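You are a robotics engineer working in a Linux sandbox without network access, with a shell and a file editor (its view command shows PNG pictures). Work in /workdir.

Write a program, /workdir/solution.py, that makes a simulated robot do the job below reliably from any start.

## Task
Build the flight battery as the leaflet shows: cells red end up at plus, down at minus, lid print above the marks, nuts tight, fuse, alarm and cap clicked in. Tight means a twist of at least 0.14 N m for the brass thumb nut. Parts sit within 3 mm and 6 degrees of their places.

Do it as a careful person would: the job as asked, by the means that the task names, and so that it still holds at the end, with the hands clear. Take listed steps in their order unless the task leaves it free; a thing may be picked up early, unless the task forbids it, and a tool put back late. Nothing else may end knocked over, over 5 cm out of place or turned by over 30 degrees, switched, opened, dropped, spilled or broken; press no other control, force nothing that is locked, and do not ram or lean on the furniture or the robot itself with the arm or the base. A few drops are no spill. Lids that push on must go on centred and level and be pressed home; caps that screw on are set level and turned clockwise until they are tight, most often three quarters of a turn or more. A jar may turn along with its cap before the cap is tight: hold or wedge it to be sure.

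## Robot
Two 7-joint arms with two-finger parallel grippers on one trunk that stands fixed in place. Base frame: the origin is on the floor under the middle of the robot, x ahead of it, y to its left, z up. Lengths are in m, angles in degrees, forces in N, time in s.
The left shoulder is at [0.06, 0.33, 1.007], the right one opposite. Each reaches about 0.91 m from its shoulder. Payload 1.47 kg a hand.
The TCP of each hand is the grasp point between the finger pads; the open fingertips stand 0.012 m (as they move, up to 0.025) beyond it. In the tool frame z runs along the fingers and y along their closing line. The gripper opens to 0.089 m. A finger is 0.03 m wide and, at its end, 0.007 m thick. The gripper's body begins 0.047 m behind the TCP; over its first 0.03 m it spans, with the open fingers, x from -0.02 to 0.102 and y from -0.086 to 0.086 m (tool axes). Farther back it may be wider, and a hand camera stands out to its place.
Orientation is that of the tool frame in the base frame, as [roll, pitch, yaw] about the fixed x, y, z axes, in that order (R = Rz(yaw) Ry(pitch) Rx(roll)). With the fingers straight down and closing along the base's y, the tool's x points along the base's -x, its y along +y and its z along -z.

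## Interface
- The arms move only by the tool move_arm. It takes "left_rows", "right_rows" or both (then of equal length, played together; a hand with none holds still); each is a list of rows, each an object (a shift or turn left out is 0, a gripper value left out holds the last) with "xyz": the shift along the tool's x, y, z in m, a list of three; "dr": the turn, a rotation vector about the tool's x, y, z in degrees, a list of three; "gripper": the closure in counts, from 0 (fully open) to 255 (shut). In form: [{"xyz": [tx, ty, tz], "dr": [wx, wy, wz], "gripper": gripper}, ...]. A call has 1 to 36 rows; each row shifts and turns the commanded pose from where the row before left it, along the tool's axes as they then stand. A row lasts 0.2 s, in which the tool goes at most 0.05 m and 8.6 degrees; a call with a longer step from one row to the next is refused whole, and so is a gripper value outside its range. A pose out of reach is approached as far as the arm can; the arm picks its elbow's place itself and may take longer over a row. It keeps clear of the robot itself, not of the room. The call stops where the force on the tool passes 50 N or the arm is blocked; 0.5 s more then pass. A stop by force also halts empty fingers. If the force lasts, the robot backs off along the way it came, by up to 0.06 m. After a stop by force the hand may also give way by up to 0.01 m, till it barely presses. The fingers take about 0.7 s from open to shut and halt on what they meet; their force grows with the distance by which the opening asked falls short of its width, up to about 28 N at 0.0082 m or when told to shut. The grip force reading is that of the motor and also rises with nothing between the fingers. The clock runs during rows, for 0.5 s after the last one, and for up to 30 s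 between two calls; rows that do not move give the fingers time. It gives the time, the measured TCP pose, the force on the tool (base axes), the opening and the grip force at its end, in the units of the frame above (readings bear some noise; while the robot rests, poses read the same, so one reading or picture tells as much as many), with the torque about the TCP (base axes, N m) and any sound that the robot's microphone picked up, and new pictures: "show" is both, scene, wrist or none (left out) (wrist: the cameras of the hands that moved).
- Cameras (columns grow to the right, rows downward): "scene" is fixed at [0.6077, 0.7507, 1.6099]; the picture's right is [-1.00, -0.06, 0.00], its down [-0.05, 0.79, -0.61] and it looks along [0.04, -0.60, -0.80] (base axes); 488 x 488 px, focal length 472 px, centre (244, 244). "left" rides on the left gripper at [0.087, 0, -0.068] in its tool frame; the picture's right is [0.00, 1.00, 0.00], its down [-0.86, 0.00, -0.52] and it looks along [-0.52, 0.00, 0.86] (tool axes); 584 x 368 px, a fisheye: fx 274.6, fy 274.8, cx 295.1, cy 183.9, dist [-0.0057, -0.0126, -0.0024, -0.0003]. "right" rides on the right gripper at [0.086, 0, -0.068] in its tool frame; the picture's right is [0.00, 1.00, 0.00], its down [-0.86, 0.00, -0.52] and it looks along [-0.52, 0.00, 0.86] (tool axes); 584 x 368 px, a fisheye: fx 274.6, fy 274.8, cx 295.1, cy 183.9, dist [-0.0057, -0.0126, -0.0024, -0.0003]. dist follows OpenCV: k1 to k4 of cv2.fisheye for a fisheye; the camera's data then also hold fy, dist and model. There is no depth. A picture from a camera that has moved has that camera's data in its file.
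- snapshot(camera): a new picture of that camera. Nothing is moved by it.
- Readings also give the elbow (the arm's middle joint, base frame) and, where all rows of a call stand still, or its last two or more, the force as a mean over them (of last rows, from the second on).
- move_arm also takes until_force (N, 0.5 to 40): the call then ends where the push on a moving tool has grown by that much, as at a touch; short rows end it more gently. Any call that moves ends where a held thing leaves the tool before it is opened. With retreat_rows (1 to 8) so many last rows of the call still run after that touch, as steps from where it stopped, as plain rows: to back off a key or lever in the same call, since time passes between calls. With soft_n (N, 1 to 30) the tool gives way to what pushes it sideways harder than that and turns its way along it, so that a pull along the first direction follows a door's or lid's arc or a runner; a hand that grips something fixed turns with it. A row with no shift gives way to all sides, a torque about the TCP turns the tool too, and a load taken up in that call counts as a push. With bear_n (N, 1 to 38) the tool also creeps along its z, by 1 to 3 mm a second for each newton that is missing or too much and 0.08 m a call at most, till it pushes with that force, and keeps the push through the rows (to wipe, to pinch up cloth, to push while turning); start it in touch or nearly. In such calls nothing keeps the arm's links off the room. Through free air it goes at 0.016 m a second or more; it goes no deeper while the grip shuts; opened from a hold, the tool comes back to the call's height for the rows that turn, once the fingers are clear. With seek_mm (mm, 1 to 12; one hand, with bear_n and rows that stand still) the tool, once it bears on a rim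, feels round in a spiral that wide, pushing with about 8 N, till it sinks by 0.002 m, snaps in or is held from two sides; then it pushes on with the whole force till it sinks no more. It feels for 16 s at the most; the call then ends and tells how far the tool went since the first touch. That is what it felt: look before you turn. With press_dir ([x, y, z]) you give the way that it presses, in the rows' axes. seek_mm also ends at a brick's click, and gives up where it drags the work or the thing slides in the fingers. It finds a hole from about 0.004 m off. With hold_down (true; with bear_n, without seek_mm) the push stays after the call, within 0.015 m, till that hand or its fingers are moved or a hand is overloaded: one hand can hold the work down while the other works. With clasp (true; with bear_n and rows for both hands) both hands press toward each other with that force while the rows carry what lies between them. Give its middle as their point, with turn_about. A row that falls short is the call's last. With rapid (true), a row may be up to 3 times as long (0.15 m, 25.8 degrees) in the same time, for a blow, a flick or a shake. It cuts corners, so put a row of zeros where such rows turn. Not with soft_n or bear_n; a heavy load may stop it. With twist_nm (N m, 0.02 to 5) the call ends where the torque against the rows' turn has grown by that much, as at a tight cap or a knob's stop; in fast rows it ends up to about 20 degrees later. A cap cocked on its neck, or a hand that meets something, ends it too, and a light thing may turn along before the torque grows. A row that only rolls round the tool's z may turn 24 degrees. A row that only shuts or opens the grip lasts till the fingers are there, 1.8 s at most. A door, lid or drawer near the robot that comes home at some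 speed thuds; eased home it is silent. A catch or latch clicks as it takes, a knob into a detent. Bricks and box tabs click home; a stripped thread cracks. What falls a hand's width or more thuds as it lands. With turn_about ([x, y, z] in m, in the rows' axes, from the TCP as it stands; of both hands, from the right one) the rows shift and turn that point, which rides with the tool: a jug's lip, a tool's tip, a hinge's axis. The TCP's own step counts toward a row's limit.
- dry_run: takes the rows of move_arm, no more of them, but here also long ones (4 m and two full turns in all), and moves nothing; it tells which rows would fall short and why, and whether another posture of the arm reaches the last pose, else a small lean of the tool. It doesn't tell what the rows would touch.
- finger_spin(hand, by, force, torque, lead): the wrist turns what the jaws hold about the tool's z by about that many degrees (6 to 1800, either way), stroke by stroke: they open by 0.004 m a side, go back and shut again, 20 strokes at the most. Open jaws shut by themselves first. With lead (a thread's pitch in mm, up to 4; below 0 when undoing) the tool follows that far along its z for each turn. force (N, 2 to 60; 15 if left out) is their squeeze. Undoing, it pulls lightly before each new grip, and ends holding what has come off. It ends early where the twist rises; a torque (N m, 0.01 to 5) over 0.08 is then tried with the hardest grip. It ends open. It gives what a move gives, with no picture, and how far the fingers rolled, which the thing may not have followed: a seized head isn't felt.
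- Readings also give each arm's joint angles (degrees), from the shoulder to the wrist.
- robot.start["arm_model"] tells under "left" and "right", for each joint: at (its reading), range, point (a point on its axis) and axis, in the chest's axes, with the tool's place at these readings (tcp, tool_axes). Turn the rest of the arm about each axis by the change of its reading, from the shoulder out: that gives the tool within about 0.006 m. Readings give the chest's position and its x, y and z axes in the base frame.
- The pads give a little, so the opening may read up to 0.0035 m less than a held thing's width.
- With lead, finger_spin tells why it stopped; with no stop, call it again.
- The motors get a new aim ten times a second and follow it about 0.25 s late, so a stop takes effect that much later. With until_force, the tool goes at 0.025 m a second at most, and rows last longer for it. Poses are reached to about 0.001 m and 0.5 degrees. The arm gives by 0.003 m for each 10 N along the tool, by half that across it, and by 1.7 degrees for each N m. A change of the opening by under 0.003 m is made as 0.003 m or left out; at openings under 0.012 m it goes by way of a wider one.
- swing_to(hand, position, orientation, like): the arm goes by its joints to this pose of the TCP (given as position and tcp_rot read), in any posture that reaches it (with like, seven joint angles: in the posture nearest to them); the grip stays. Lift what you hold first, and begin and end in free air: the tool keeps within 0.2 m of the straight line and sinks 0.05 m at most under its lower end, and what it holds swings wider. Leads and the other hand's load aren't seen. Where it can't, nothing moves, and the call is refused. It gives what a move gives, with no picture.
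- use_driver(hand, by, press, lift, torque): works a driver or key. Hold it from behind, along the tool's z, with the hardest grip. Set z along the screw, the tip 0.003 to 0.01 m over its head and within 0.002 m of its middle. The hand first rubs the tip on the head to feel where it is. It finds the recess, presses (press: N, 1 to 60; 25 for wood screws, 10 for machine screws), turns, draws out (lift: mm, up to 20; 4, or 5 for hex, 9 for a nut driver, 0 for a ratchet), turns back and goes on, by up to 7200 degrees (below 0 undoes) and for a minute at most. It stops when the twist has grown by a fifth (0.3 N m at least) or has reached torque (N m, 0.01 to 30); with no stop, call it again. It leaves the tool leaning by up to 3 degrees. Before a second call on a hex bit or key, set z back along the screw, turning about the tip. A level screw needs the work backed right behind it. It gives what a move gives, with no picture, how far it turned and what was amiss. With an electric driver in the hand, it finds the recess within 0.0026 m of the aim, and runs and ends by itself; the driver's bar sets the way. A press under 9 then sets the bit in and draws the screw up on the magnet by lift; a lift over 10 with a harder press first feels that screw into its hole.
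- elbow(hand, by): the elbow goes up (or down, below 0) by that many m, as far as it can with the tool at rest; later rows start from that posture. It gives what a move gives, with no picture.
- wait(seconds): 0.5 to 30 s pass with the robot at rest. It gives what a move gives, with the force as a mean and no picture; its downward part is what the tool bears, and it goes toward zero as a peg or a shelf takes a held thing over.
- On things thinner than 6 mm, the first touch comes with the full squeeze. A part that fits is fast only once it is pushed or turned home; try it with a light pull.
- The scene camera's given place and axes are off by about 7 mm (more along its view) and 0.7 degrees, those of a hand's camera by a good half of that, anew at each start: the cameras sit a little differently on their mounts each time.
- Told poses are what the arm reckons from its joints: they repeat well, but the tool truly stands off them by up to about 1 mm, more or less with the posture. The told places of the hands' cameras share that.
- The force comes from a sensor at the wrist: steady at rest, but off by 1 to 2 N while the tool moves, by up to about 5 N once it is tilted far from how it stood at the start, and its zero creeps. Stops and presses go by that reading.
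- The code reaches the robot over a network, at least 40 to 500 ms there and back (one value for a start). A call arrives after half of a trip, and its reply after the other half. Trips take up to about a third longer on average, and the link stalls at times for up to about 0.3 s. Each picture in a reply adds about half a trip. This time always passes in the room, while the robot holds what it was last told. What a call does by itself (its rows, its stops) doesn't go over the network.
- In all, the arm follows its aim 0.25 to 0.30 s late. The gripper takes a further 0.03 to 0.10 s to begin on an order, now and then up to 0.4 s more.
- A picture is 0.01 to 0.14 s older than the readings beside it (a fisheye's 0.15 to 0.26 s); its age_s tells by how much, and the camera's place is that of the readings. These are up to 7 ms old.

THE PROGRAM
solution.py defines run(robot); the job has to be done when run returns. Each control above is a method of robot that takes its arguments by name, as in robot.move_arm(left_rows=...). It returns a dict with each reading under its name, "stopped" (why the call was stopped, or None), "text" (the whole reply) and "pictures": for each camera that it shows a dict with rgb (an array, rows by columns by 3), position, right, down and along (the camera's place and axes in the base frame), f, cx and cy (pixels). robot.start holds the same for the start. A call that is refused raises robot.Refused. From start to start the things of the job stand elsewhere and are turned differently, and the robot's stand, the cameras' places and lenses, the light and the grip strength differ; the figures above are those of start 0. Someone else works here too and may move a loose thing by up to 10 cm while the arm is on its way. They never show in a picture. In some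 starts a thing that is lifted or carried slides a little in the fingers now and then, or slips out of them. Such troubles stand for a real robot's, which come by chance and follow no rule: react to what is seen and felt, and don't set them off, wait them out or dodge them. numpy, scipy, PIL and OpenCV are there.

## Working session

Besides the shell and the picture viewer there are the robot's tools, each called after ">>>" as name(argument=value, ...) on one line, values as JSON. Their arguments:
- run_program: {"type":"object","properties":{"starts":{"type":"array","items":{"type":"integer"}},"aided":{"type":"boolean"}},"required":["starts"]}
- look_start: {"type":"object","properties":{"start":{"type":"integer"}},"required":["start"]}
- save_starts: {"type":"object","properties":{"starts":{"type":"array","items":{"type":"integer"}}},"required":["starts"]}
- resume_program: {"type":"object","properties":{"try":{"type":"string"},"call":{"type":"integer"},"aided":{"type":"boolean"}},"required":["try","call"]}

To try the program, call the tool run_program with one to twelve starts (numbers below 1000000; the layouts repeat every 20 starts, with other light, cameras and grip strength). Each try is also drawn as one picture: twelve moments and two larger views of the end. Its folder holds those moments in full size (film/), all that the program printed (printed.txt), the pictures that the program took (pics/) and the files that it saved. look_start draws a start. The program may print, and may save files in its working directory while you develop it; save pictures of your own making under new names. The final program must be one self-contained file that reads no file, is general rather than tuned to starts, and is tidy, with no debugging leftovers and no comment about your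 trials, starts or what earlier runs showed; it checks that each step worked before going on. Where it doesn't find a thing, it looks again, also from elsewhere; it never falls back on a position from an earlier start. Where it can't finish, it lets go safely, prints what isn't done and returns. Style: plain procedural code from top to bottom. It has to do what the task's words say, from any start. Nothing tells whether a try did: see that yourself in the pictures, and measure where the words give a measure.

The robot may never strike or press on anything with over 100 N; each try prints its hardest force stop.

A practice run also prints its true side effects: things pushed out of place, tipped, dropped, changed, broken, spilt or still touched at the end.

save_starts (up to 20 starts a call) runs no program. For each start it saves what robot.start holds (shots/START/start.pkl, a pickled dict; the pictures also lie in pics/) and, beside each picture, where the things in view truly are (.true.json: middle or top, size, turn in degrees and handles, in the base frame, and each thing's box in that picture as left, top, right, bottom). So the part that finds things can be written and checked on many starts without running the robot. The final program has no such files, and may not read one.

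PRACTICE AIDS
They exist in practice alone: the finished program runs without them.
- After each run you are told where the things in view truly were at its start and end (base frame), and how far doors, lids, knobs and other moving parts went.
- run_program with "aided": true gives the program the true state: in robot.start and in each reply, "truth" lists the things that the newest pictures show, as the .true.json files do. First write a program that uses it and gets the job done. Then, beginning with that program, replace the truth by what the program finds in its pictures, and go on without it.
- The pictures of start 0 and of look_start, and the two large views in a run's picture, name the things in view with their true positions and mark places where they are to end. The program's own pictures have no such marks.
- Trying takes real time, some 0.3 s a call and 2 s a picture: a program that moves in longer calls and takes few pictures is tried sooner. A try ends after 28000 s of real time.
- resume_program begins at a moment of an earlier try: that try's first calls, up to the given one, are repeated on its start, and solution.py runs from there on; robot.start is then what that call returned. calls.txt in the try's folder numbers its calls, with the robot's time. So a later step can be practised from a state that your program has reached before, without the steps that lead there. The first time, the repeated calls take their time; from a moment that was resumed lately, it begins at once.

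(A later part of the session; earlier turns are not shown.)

View /workdir/dev/a.png

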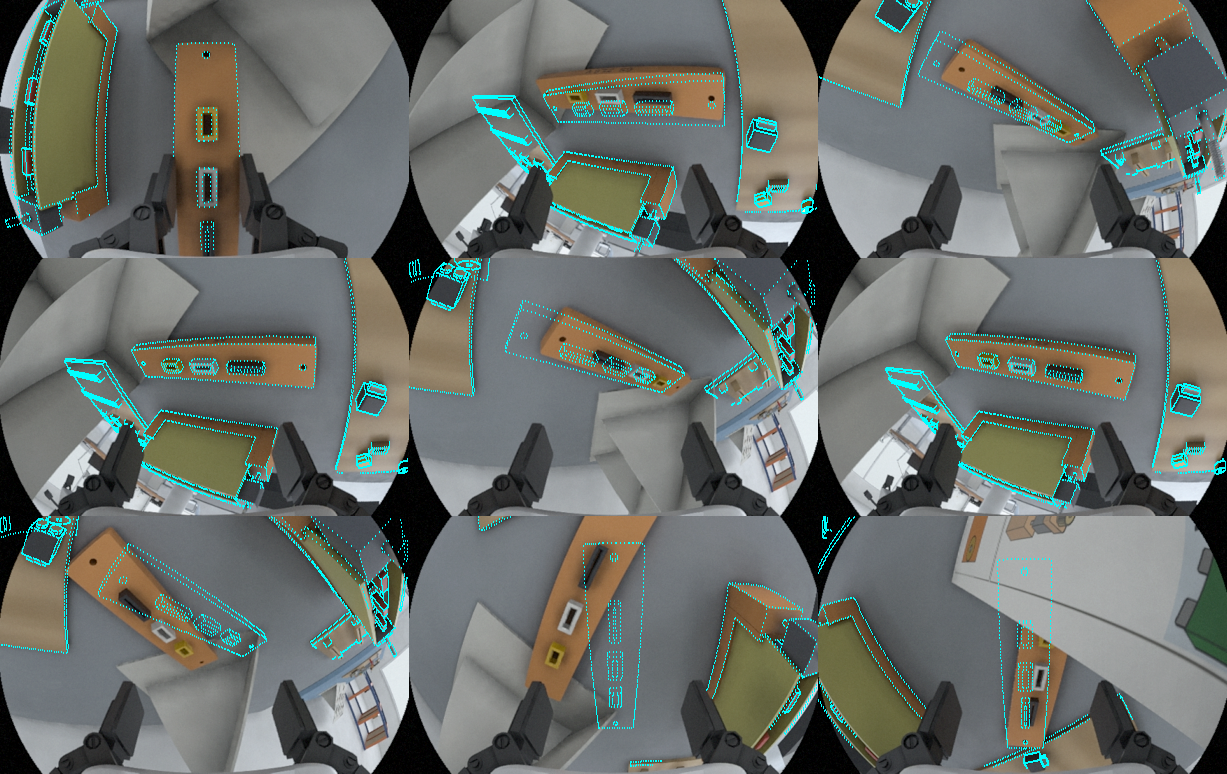

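```bash
cd /workdir; ls dev dev/src; wc -l dev/src/*.py; ls runs 2>/dev/null | tail -20
```

```text
dev:
__pycache__
a.png
b.png
b.sh
brief.sh
build.sh
c.png
c.sh
cache
cal6.pkl
colours.pkl
d.png
d1.py
d2.py
d3.py
d4.py
dbg.py
dims.py
e1.py
ed.py
fcal.pkl
finger.py
fitdims.py
full.sh
kin.py
lib.py
off.py
prog.py
res.sh
sb.sh
sheet.py
sheet0.png
sheet1.png
sheet2.png
sheet3.png
sheet4.png
show.py
src
src_020
src_021
src_025
t1.py
t10.py
t11.py
t12.py
t13.py
t14.py
t15.py
t16.py
t17.py
t18.py
t19.py
t2.py
t20.py
t21.py
t22.py
t23.py
t24.py
t25.py
t26.py
t27.py
t3.py
t4.py
t5.py
t6.py
t7.py
t8.py
t9.py
trace.txt
x1.py
x2.py
x3.py

dev/src:
a_geometry.py
b_shapes.py
c_vision.py
d_motion.py
e_grasps.py
f_handling.py
g_task.py
   248 dev/src/a_geometry.py
   143 dev/src/b_shapes.py
   489 dev/src/c_vision.py
   326 dev/src/d_motion.py
   217 dev/src/e_grasps.py
   297 dev/src/f_handling.py
   476 dev/src/g_task.py
  2196 total
020_start203
020_start205
020_start207
020_start212
020_start218
021_start221
021_start225
021_start227
021_start229
021_start232
021_start238
022_start225
023_start225
024_start225
025_start244
025_start246
025_start248
025_start253
025_start256
025_start257
```

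```bash
cd /workdir/dev; cat src/a_geometry.py src/b_shapes.py
```

```text
"""Builds the flight battery: finds each part with the hand cameras, then fits it."""
from functools import lru_cache
from itertools import product

import cv2
import numpy as np
from scipy import ndimage
from scipy.spatial.transform import Rotation

MM = 0.001
DEGREE = np.pi / 180
TABLE = 0.740
X, Y, Z = np.eye(3)
HANDS = ("left", "right")
OTHER = {"left": "right", "right": "left"}

readings = {}  # the robot's latest readings
aims = {}      # each hand's commanded pose, where it is known better than from the readings
holding = {}   # for a hand that holds something: the thing, its pose in the tool frame and the grip
mounts = {}    # each camera's offset from its told place
whites = {}    # how each camera sees the table's grey
things = []    # all that has been found; a part of the pack has its seat under "fitted"
homes = {}     # where a board lay before it was slid
sounds = []    # what has been heard since a part was last taken
shunned = []   # the plans that have been tried in vain on the present part


class Setback(Exception):
    """A step that has not worked."""


def require(outcome, trouble):
    if not outcome:
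        raise Setback(trouble)
    return outcome


# ---------------------------------------------------------------- poses

def unit(v):
    return v / (np.linalg.norm(v, axis=-1, keepdims=True) + 1e-12)


def turn(axis, degrees):
    return cv2.Rodrigues(unit(np.array(axis, float)) * degrees * DEGREE)[0]


def turn_vector(rotation):
    return Rotation.from_matrix(rotation).as_rotvec()


def angle_between(a, b):
    return np.degrees(np.arccos(np.clip(np.dot(unit(a), unit(b)), -1, 1)))


def turn_onto(a, b):
    """The shortest turn that takes direction a onto direction b."""
    axis = np.cross(a, b)
    return turn(axis if np.linalg.norm(axis) > 1e-9 else np.cross(a, X + 0.01 * Y), angle_between(a, b))


def frame(position=(0, 0, 0), rotation=np.eye(3)):
    pose = np.eye(4)
    pose[:3, :3], pose[:3, 3] = rotation, position
    return pose


def inverse(pose):
    return frame(-pose[:3, :3].T @ pose[:3, 3], pose[:3, :3].T)


def carry(pose, points):
    return points @ pose[:3, :3].T + pose[:3, 3]


def shifted(pose, shift):
    return frame(pose[:3, 3] + shift, pose[:3, :3])


def twisted(twists):
    """Poses from twists: a shift and a rotation vector each."""
    flat = np.reshape(twists, (-1, 6))
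    poses = np.tile(np.eye(4), (len(flat), 1, 1))
    poses[:, :3, :3], poses[:, :3, 3] = Rotation.from_rotvec(flat[:, 3:]).as_matrix(), flat[:, :3]
    return poses.reshape(np.shape(twists)[:-1] + (4, 4))


def twist_between(start, end):
    """The twist, in the start's own axes, that leads to the end."""
    step = inverse(start) @ end
    return np.r_[step[:3, 3], turn_vector(step[:3, :3])]


def spread(mm, degrees):
    return np.r_[np.broadcast_to(mm, 3) * MM, np.broadcast_to(degrees, 3) * DEGREE]


# ---------------------------------------------------------------- bodies made of blocks

def box(colour, x, y, z):
    """A block given by its ranges in mm; one number stands for a range about zero."""
    spans = np.array([(-s, s) if np.isscalar(s) else sorted(s) for s in (x, y, z)], float) * MM
    return {"colour": colour, "round": False, "mid": spans.mean(1), "half": np.ptp(spans, axis=1) / 2}


def slab(colour, middle, half, z):
    """A block given by its middle and half sizes in plan."""
    return box(colour, *[(m - h, m + h) for m, h in zip(middle, half)], z)


def rod(colour, x, radius, z):
    """An upright cylinder on the x axis."""
    return {**slab(colour, (x, 0), (radius, radius), z), "round": True}


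def mirrored(axis, *blocks):
    return [{**block, "mid": block["mid"] * flip} for block in blocks for flip in (1, 1 - 2 * axis)]


def distance_to(block, points):
    """Signed distance from points to a block's surface."""
    a, b, c = (np.abs(points[..., k] - block["mid"][k]) - block["half"][k] for k in range(3))
    if block["round"]:
        a = np.hypot(a + block["half"][0], b + block["half"][1]) - block["half"][0]
        b = np.minimum(a, 0)
    outside = np.sqrt(np.maximum(a, 0) ** 2 + np.maximum(b, 0) ** 2 + np.maximum(c, 0) ** 2)
    return outside + np.minimum(np.maximum(np.maximum(a, b), c), 0)


def block_at(blocks, points):
    """Index of the block that fills each point, or -1; a hole cuts the blocks before it."""
    found = np.full(points.shape[:-1], -1)
    for index, block in enumerate(blocks):
        found[distance_to(block, points) < 0] = -1 if block["colour"] == "hole" else index
    return found


def passage(block, eye, rays):
    """How far along the rays a block begins and ends."""
    start, half = (eye - block["mid"]).astype(np.float32), block["half"].astype(np.float32)
    middle, reach = -start[:, None] / rays, half[:, None] / np.abs(rays)
    if not block["round"]:
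        return (middle - reach).max(0), (middle + reach).min(0)
    flat = rays[0] ** 2 + rays[1] ** 2
    nearest = -(start[0] * rays[0] + start[1] * rays[1]) / flat
    miss = (start[0] * rays[1] - start[1] * rays[0]) ** 2 / flat
    chord = np.sqrt(np.maximum(half[0] ** 2 - miss, 0) / flat)
    return np.maximum(middle[2] - reach[2], nearest - chord), np.minimum(middle[2] + reach[2], nearest + chord)


def cast(blocks, eye, rays):
    """The distance to the first surface that each unit ray meets, and that block's index or -1."""
    rays = np.ascontiguousarray(np.where(np.abs(rays) < 1e-7, 1e-7, rays).T, np.float32)
    passages = [passage(block, eye, rays) for block in blocks]
    holes = [(k, *passages[k]) for k, block in enumerate(blocks) if block["colour"] == "hole"]
    depth, found = np.full(rays.shape[1], np.inf, np.float32), np.full(rays.shape[1], -1)
    for index, (block, (enter, leave)) in enumerate(zip(blocks, passages)):
        if block["colour"] != "hole":
            for _, begin, end in 2 * [hole for hole in holes if hole[0] > index]:
                enter = np.where((begin - 0.01 * MM < enter) & (enter < end), end, enter)
            hit = (enter > 0) & (enter < leave - 0.01 * MM) & (enter < depth + 0.01 * MM)
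            depth[hit], found[hit] = enter[hit], index
    return depth, found


def steps_across(half, spacing):
    count = max(1, round(2 * half / spacing))
    return (np.arange(count) + 0.5) / count * 2 - 1


def outwards(radius, spacing):
    angles = np.pi * steps_across(max(np.pi * radius, 4 * spacing), spacing)
    return np.c_[np.cos(angles), np.sin(angles), 0 * angles]


def rim_samples(block, spacing):
    """Rows of (place in block units, normal of one face, normal of the other) along a block's edges."""
    if block["round"]:
        return [(out + end, out, end) for out in outwards(block["half"][0], spacing) for end in (Z, -Z)]
    return [(t * along + a + b, a, b)
            for k, (along, one, other) in enumerate(((X, Y, Z), (Y, Z, X), (Z, X, Y)))
            for t in steps_across(block["half"][k], spacing) for a in (one, -one) for b in (other, -other)]


def edge_samples(blocks, spacing):
    """Points and tangents of the outer edges and colour borders of a body."""
    colours = np.array([block["colour"] for block in blocks] + ["hole"])
    points, tangents = [], []
    for index, block in enumerate(blocks):
        place, one, other = np.array(rim_samples(block, spacing)).transpose(1, 0, 2)
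        at = block["mid"] + place * block["half"]
        around = np.array([block_at(blocks, at + 0.2 * MM * (a * one + b * other))
                           for a in (-1, 1) for b in (-1, 1)])
        filled = (around >= 0).sum(0)
        mixed = ((around >= 0) & (colours[around] != block["colour"])).any(0)
        if block["colour"] == "hole":
            keep = filled == 1
        else:
            keep = (around[0] == index) & ((filled == 1) | (mixed & (filled < 4)))
        points.append(at[keep])
        tangents.append(np.cross(one, other)[keep])
    return np.concatenate(points), np.concatenate(tangents)


def outline_samples(shape, eye):
    """The edge samples of a body, with the flanks of its cylinders as the eye sees them."""
    points, tangents = ([part] for part in shape["edges"])
    for block in shape["blocks"]:
        towards = (eye - block["mid"]) * [1, 1, 0]
        cosine = block["half"][0] / (np.linalg.norm(towards) + 1e-9)
        if block["round"] and block["colour"] != "hole" and cosine < 1 and block["half"][2] > MM:
            heights = steps_across(block["half"][2], shape["spacing"])[:, None] * block["half"][2] * Z
            for side in (-1, 1):
                out = cosine * unit(towards) + side * np.sqrt(1 - cosine ** 2) * np.cross(Z, unit(towards))
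                points.append(block["mid"] + out * block["half"][0] + heights)
                tangents.append(np.tile(Z, (len(heights), 1)))
    return np.concatenate(points), np.concatenate(tangents)


def face_samples(block, spacing):
    """Rows of (place in block units, normal scaled by the area it stands for) on a block's faces."""
    half, rows = block["half"], []
    if block["round"]:
        around, heights = outwards(half[0], spacing), steps_across(half[2], spacing)
        area = 4 * np.pi * half[0] * half[2] / len(around) / len(heights)
        rows += [(out + t * Z, out * area) for out in around for t in heights]
    for i, j, k in [(0, 1, 2)] if block["round"] else [(0, 1, 2), (1, 2, 0), (2, 0, 1)]:
        cells = list(product(steps_across(half[i], spacing), steps_across(half[j], spacing)))
        area, axes = 4 * half[i] * half[j] / len(cells), np.eye(3)
        rows += [(a * axes[i] + b * axes[j] + side * axes[k], side * axes[k] * area)
                 for a, b in cells for side in (-1, 1) if not block["round"] or np.hypot(a, b) < 1]
    return rows


def surface_samples(blocks, spacing):
    """Points, area-scaled normals and colours of a body's outer faces, sorted by colour."""
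    points, normals, colours = [], [], []
    for index, block in sorted(enumerate(blocks), key=lambda item: item[1]["colour"]):
        place, normal = np.array(face_samples(block, spacing)).transpose(1, 0, 2)
        at = block["mid"] + place * block["half"]
        under, over = (block_at(blocks, at + side * 0.1 * MM * unit(normal)) for side in (-1, 1))
        keep = (over < 0) & (under == index)
        points += list(at[keep])
        normals += list(normal[keep])
        colours += [block["colour"]] * keep.sum()
    return np.array(points), np.array(normals), np.array(colours)


# ---------------------------------------------------------------- the parts
# Sizes are in mm. Each part's x runs along the pack, y across it and z up, as it is fitted.
# The base's marks face -y and begin with plus at -x.

WELLS = [-62.5 + 25 * k for k in range(6)]
WINDOWS = (-50, 0, 50)
STUD = 89
SOCKETS = {"fuse": -41.1, "alarm": 0, "cap": 39}
BLOCKS = {
    "base": [box("orange", 99, 21, (0, 18)), *mirrored(X, box("orange", (75, 99), 21, (18, 55))),
             *[rod("hole", x, 10.9, (6, 18)) for x in WELLS], *mirrored(Y, box("hole", 80, (14.4, 18), (7, 55))),
             *mirrored(X, rod("steel", STUD, 2, (55, 106)), rod("steel", STUD, 2.4, (106, 119.5)))],
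    "studs": mirrored(X, rod("steel", STUD, 2.4, (106, 119.5))),
    "cell": [rod("blue", 0, 10.5, (0, 61)), rod("red", 0, 10.5, (61, 69.5)),
             rod("steel", 0, 4.5, (69, 70)), rod("steel", 0, 9, (0, 0.5))],
    "grid": [box("slate", 77, 14, (0, 10)), *mirrored(X, box("slate", (77, 99), 14, (0, 25))),
             *[slab("hole", (x, 0), (21.5, 7.5), (0, 10)) for x in WINDOWS],
             *mirrored(X, rod("hole", STUD, 2.7, (0, 25)))],
    "link": [box("orange", 21, 7, (0, 1.2)), box("red", 9, 2.8, (1.2, 16))],
    "panel": [box("lime", 79, 1.5, (0, 89))],
    "lid": [box("orange", 99, 21, (0, 12)), *mirrored(X, rod("hole", STUD, 2.7, (0, 12))),
            *[slab(colour, (SOCKETS[plug], 0), half, (12, 20)) for plug, outer, rim, slot in
              (("fuse", "black", (15.7, 4), (13, 1)), ("alarm", "white", (12, 5.9), (8.8, 2.4)),
               ("cap", "yellow", (10, 6), (7.3, 3))) for colour, half in ((outer, rim), ("hole", slot))]],
    "nut": [rod("brass", 0, 10, (4.5, 15)), rod("brass", 0, 6.3, (0, 4.5)), rod("hole", 0, 2.6, (0, 15))],
    "fuse": [box("green", 14.5, 4, (0, 20)), *mirrored(X, box("steel", (4.4, 12.5), 0.5, (-7.2, 0)))],
    "alarm": [box("black", 11.8, 6.8, (0, 19.6)), box("white", 8.6, 2, (-6.2, 0)),
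              *mirrored(X, rod("white", 5.8, 4.3, (19.6, 21.4)))],
    "cap": [box("yellow", 9.3, 5, (0, 16)), box("yellow", 6.8, 2.4, (-7, 0))],
    "tray": [box("wood", 125, 145, (0, 8)),
             *[slab(colour, (x, -68), (a - wall, b - wall), (8, 16))
               for x, a, b in ((75, 17.6, 5.4), (0, 11.6, 7.6), (-75, 13.3, 7))
               for colour, wall in (("wood", 0), ("hole", 4.1))]],
    "rack": [box("wood", 110, 145, (0, 8)),
             *[slab(colour, middle, (half, half), (8, 18)) for middle in product((-60, 0, 60), (-110, -45))
               for colour, half in (("wood", 15.6), ("hole", 11.9))],
             *[slab(colour, (0, y), half, (8, 20)) for y in (46.5, 118)
               for colour, half in (("wood", (86, 7.4)), ("hole", (80.5, 2.2)))]],
}
BOARDS = ("tray", "rack")
KEY_COLOURS = {"link": "red"}  # what shows a part from afar, where that isn't its first block


def tip_at(width):
    """How far the fingertips stand beyond the TCP at an opening."""
    return np.sqrt(0.055 ** 2 - (width / 2 - 0.0089) ** 2) - 0.031


def finger_blocks(width):
    pad, tip = width / 2 / MM + 0.15, tip_at(width) / MM
    return mirrored(Y, box("black", (-15.5, 12.2), (pad, pad + 1.6), (tip - 38, tip)),
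                    box("black", 15, (pad + 1.6, pad + 6.9), (tip - 39, tip - 1.2)),
                    box("black", 7, (pad + 6.9, pad + 13.8), (tip - 39, tip - 10.3)))


def hand_blocks(width):
    """The gripper with its linkage and camera, in the tool frame."""
    pad, tip = width / 2 / MM, tip_at(width) / MM
    linkage = mirrored(Y, box("black", 17, (pad + 1, pad + 19), (tip - 50, tip - 33)),
                       box("black", 17, (pad / 2, pad + 34), (tip - 62, tip - 44)),
                       box("black", 17, (pad / 4, min(pad + 50, 87)), (-85, tip - 54)))
    return finger_blocks(width) + linkage + [
        box("black", (-24, 30), 54, (-100, -47)), box("black", 40, 54, (-165, -100)),
        box("black", (-63, -30), 30, (-122, -78)), box("black", (30, 90), 18, (-130, -90)),
        box("black", (70, 118), 24, (-102, -56))]


def body_of(blocks, spacing):
    edges = edge_samples(blocks, spacing)
    middle = (edges[0].min(0) + edges[0].max(0)) / 2
    corners = [block["mid"] + block["half"] * np.array(place) for block in blocks if block["colour"] != "hole"
               for place in ([out + end for out in outwards(1, 0.4) for end in (Z, -Z)] if block["round"]
                             else product((-1, 1), repeat=3))]
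    return {"blocks": blocks, "spacing": spacing, "edges": edges, "middle": middle,
            "corners": np.r_[corners, edges[0][::7]],
            "half": np.ptp(edges[0], axis=0) / 2, "radius": np.linalg.norm(edges[0] - middle, axis=1).max()}


@lru_cache(maxsize=None)
def hand_shape(width_mm):
    shape = body_of(hand_blocks(width_mm * MM), 12 * MM)
    return {**shape, "skin": np.r_[shape["corners"], shape["edges"][0]]}


def sphere_directions(count):
    heights = steps_across(1, 2 / count)
    angles, radii = np.arange(count) * np.pi * (3 - np.sqrt(5)), np.sqrt(1 - heights ** 2)
    return np.c_[radii * np.cos(angles), radii * np.sin(angles), heights]


SIGHTS = sphere_directions(120)


@lru_cache(maxsize=None)
def shape_of(kind):
    """A part's blocks and samples, with the area that each sample shows toward each line of sight."""
    blocks = BLOCKS[kind]
    size = np.sqrt(np.prod(np.sort(2 * blocks[0]["half"])[1:]))
    shape = body_of(blocks, np.clip(size / 30, 1 * MM, 3 * MM))
    points, normals, colours = surface_samples(blocks, min(size / 11, 12 * MM))
    areas = []
    for sight in SIGHTS:
        rays = points - shape["middle"] - sight
        free = cast(blocks, shape["middle"] + sight, unit(rays))[0] > np.linalg.norm(rays, axis=1) - MM
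        areas.append(np.maximum(normals @ sight, 0) * free)
    skin = np.r_[surface_samples(blocks, min(size / 8, 8 * MM))[0], edge_samples(blocks, 3 * MM)[0]]
    return {**shape, "points": points.astype(np.float32), "colours": colours, "skin": skin,
            "areas": np.array(areas, np.float32) / np.sum(areas, axis=1).mean()}


def new_thing(kind, pose):
    return {"kind": kind, "shape": shape_of(kind), "pose": pose}


def middle_of(thing):
    return carry(thing["pose"], thing["shape"]["middle"])


def is_small(thing):
    return thing["shape"]["radius"] < 0.06


def all_but(*left_out):
    return [thing for thing in things if not any(thing is other for other in left_out)]


def pack_parts():
    return [thing for thing in things if "fitted" in thing]


def stands_level(kind):
    return kind in (*BOARDS, "base") or kind.startswith("pack")


def over_pack(points):
    """Which points lie over the pack's outline, once it has been begun."""
    found = np.zeros(points.shape[:-1], bool)
    for base in pack_parts():
        if base["kind"] == "base":
            found |= (np.abs(carry(inverse(base["pose"]), points)[..., :2]) < (0.105, 0.028)).all(-1)
    return found
```

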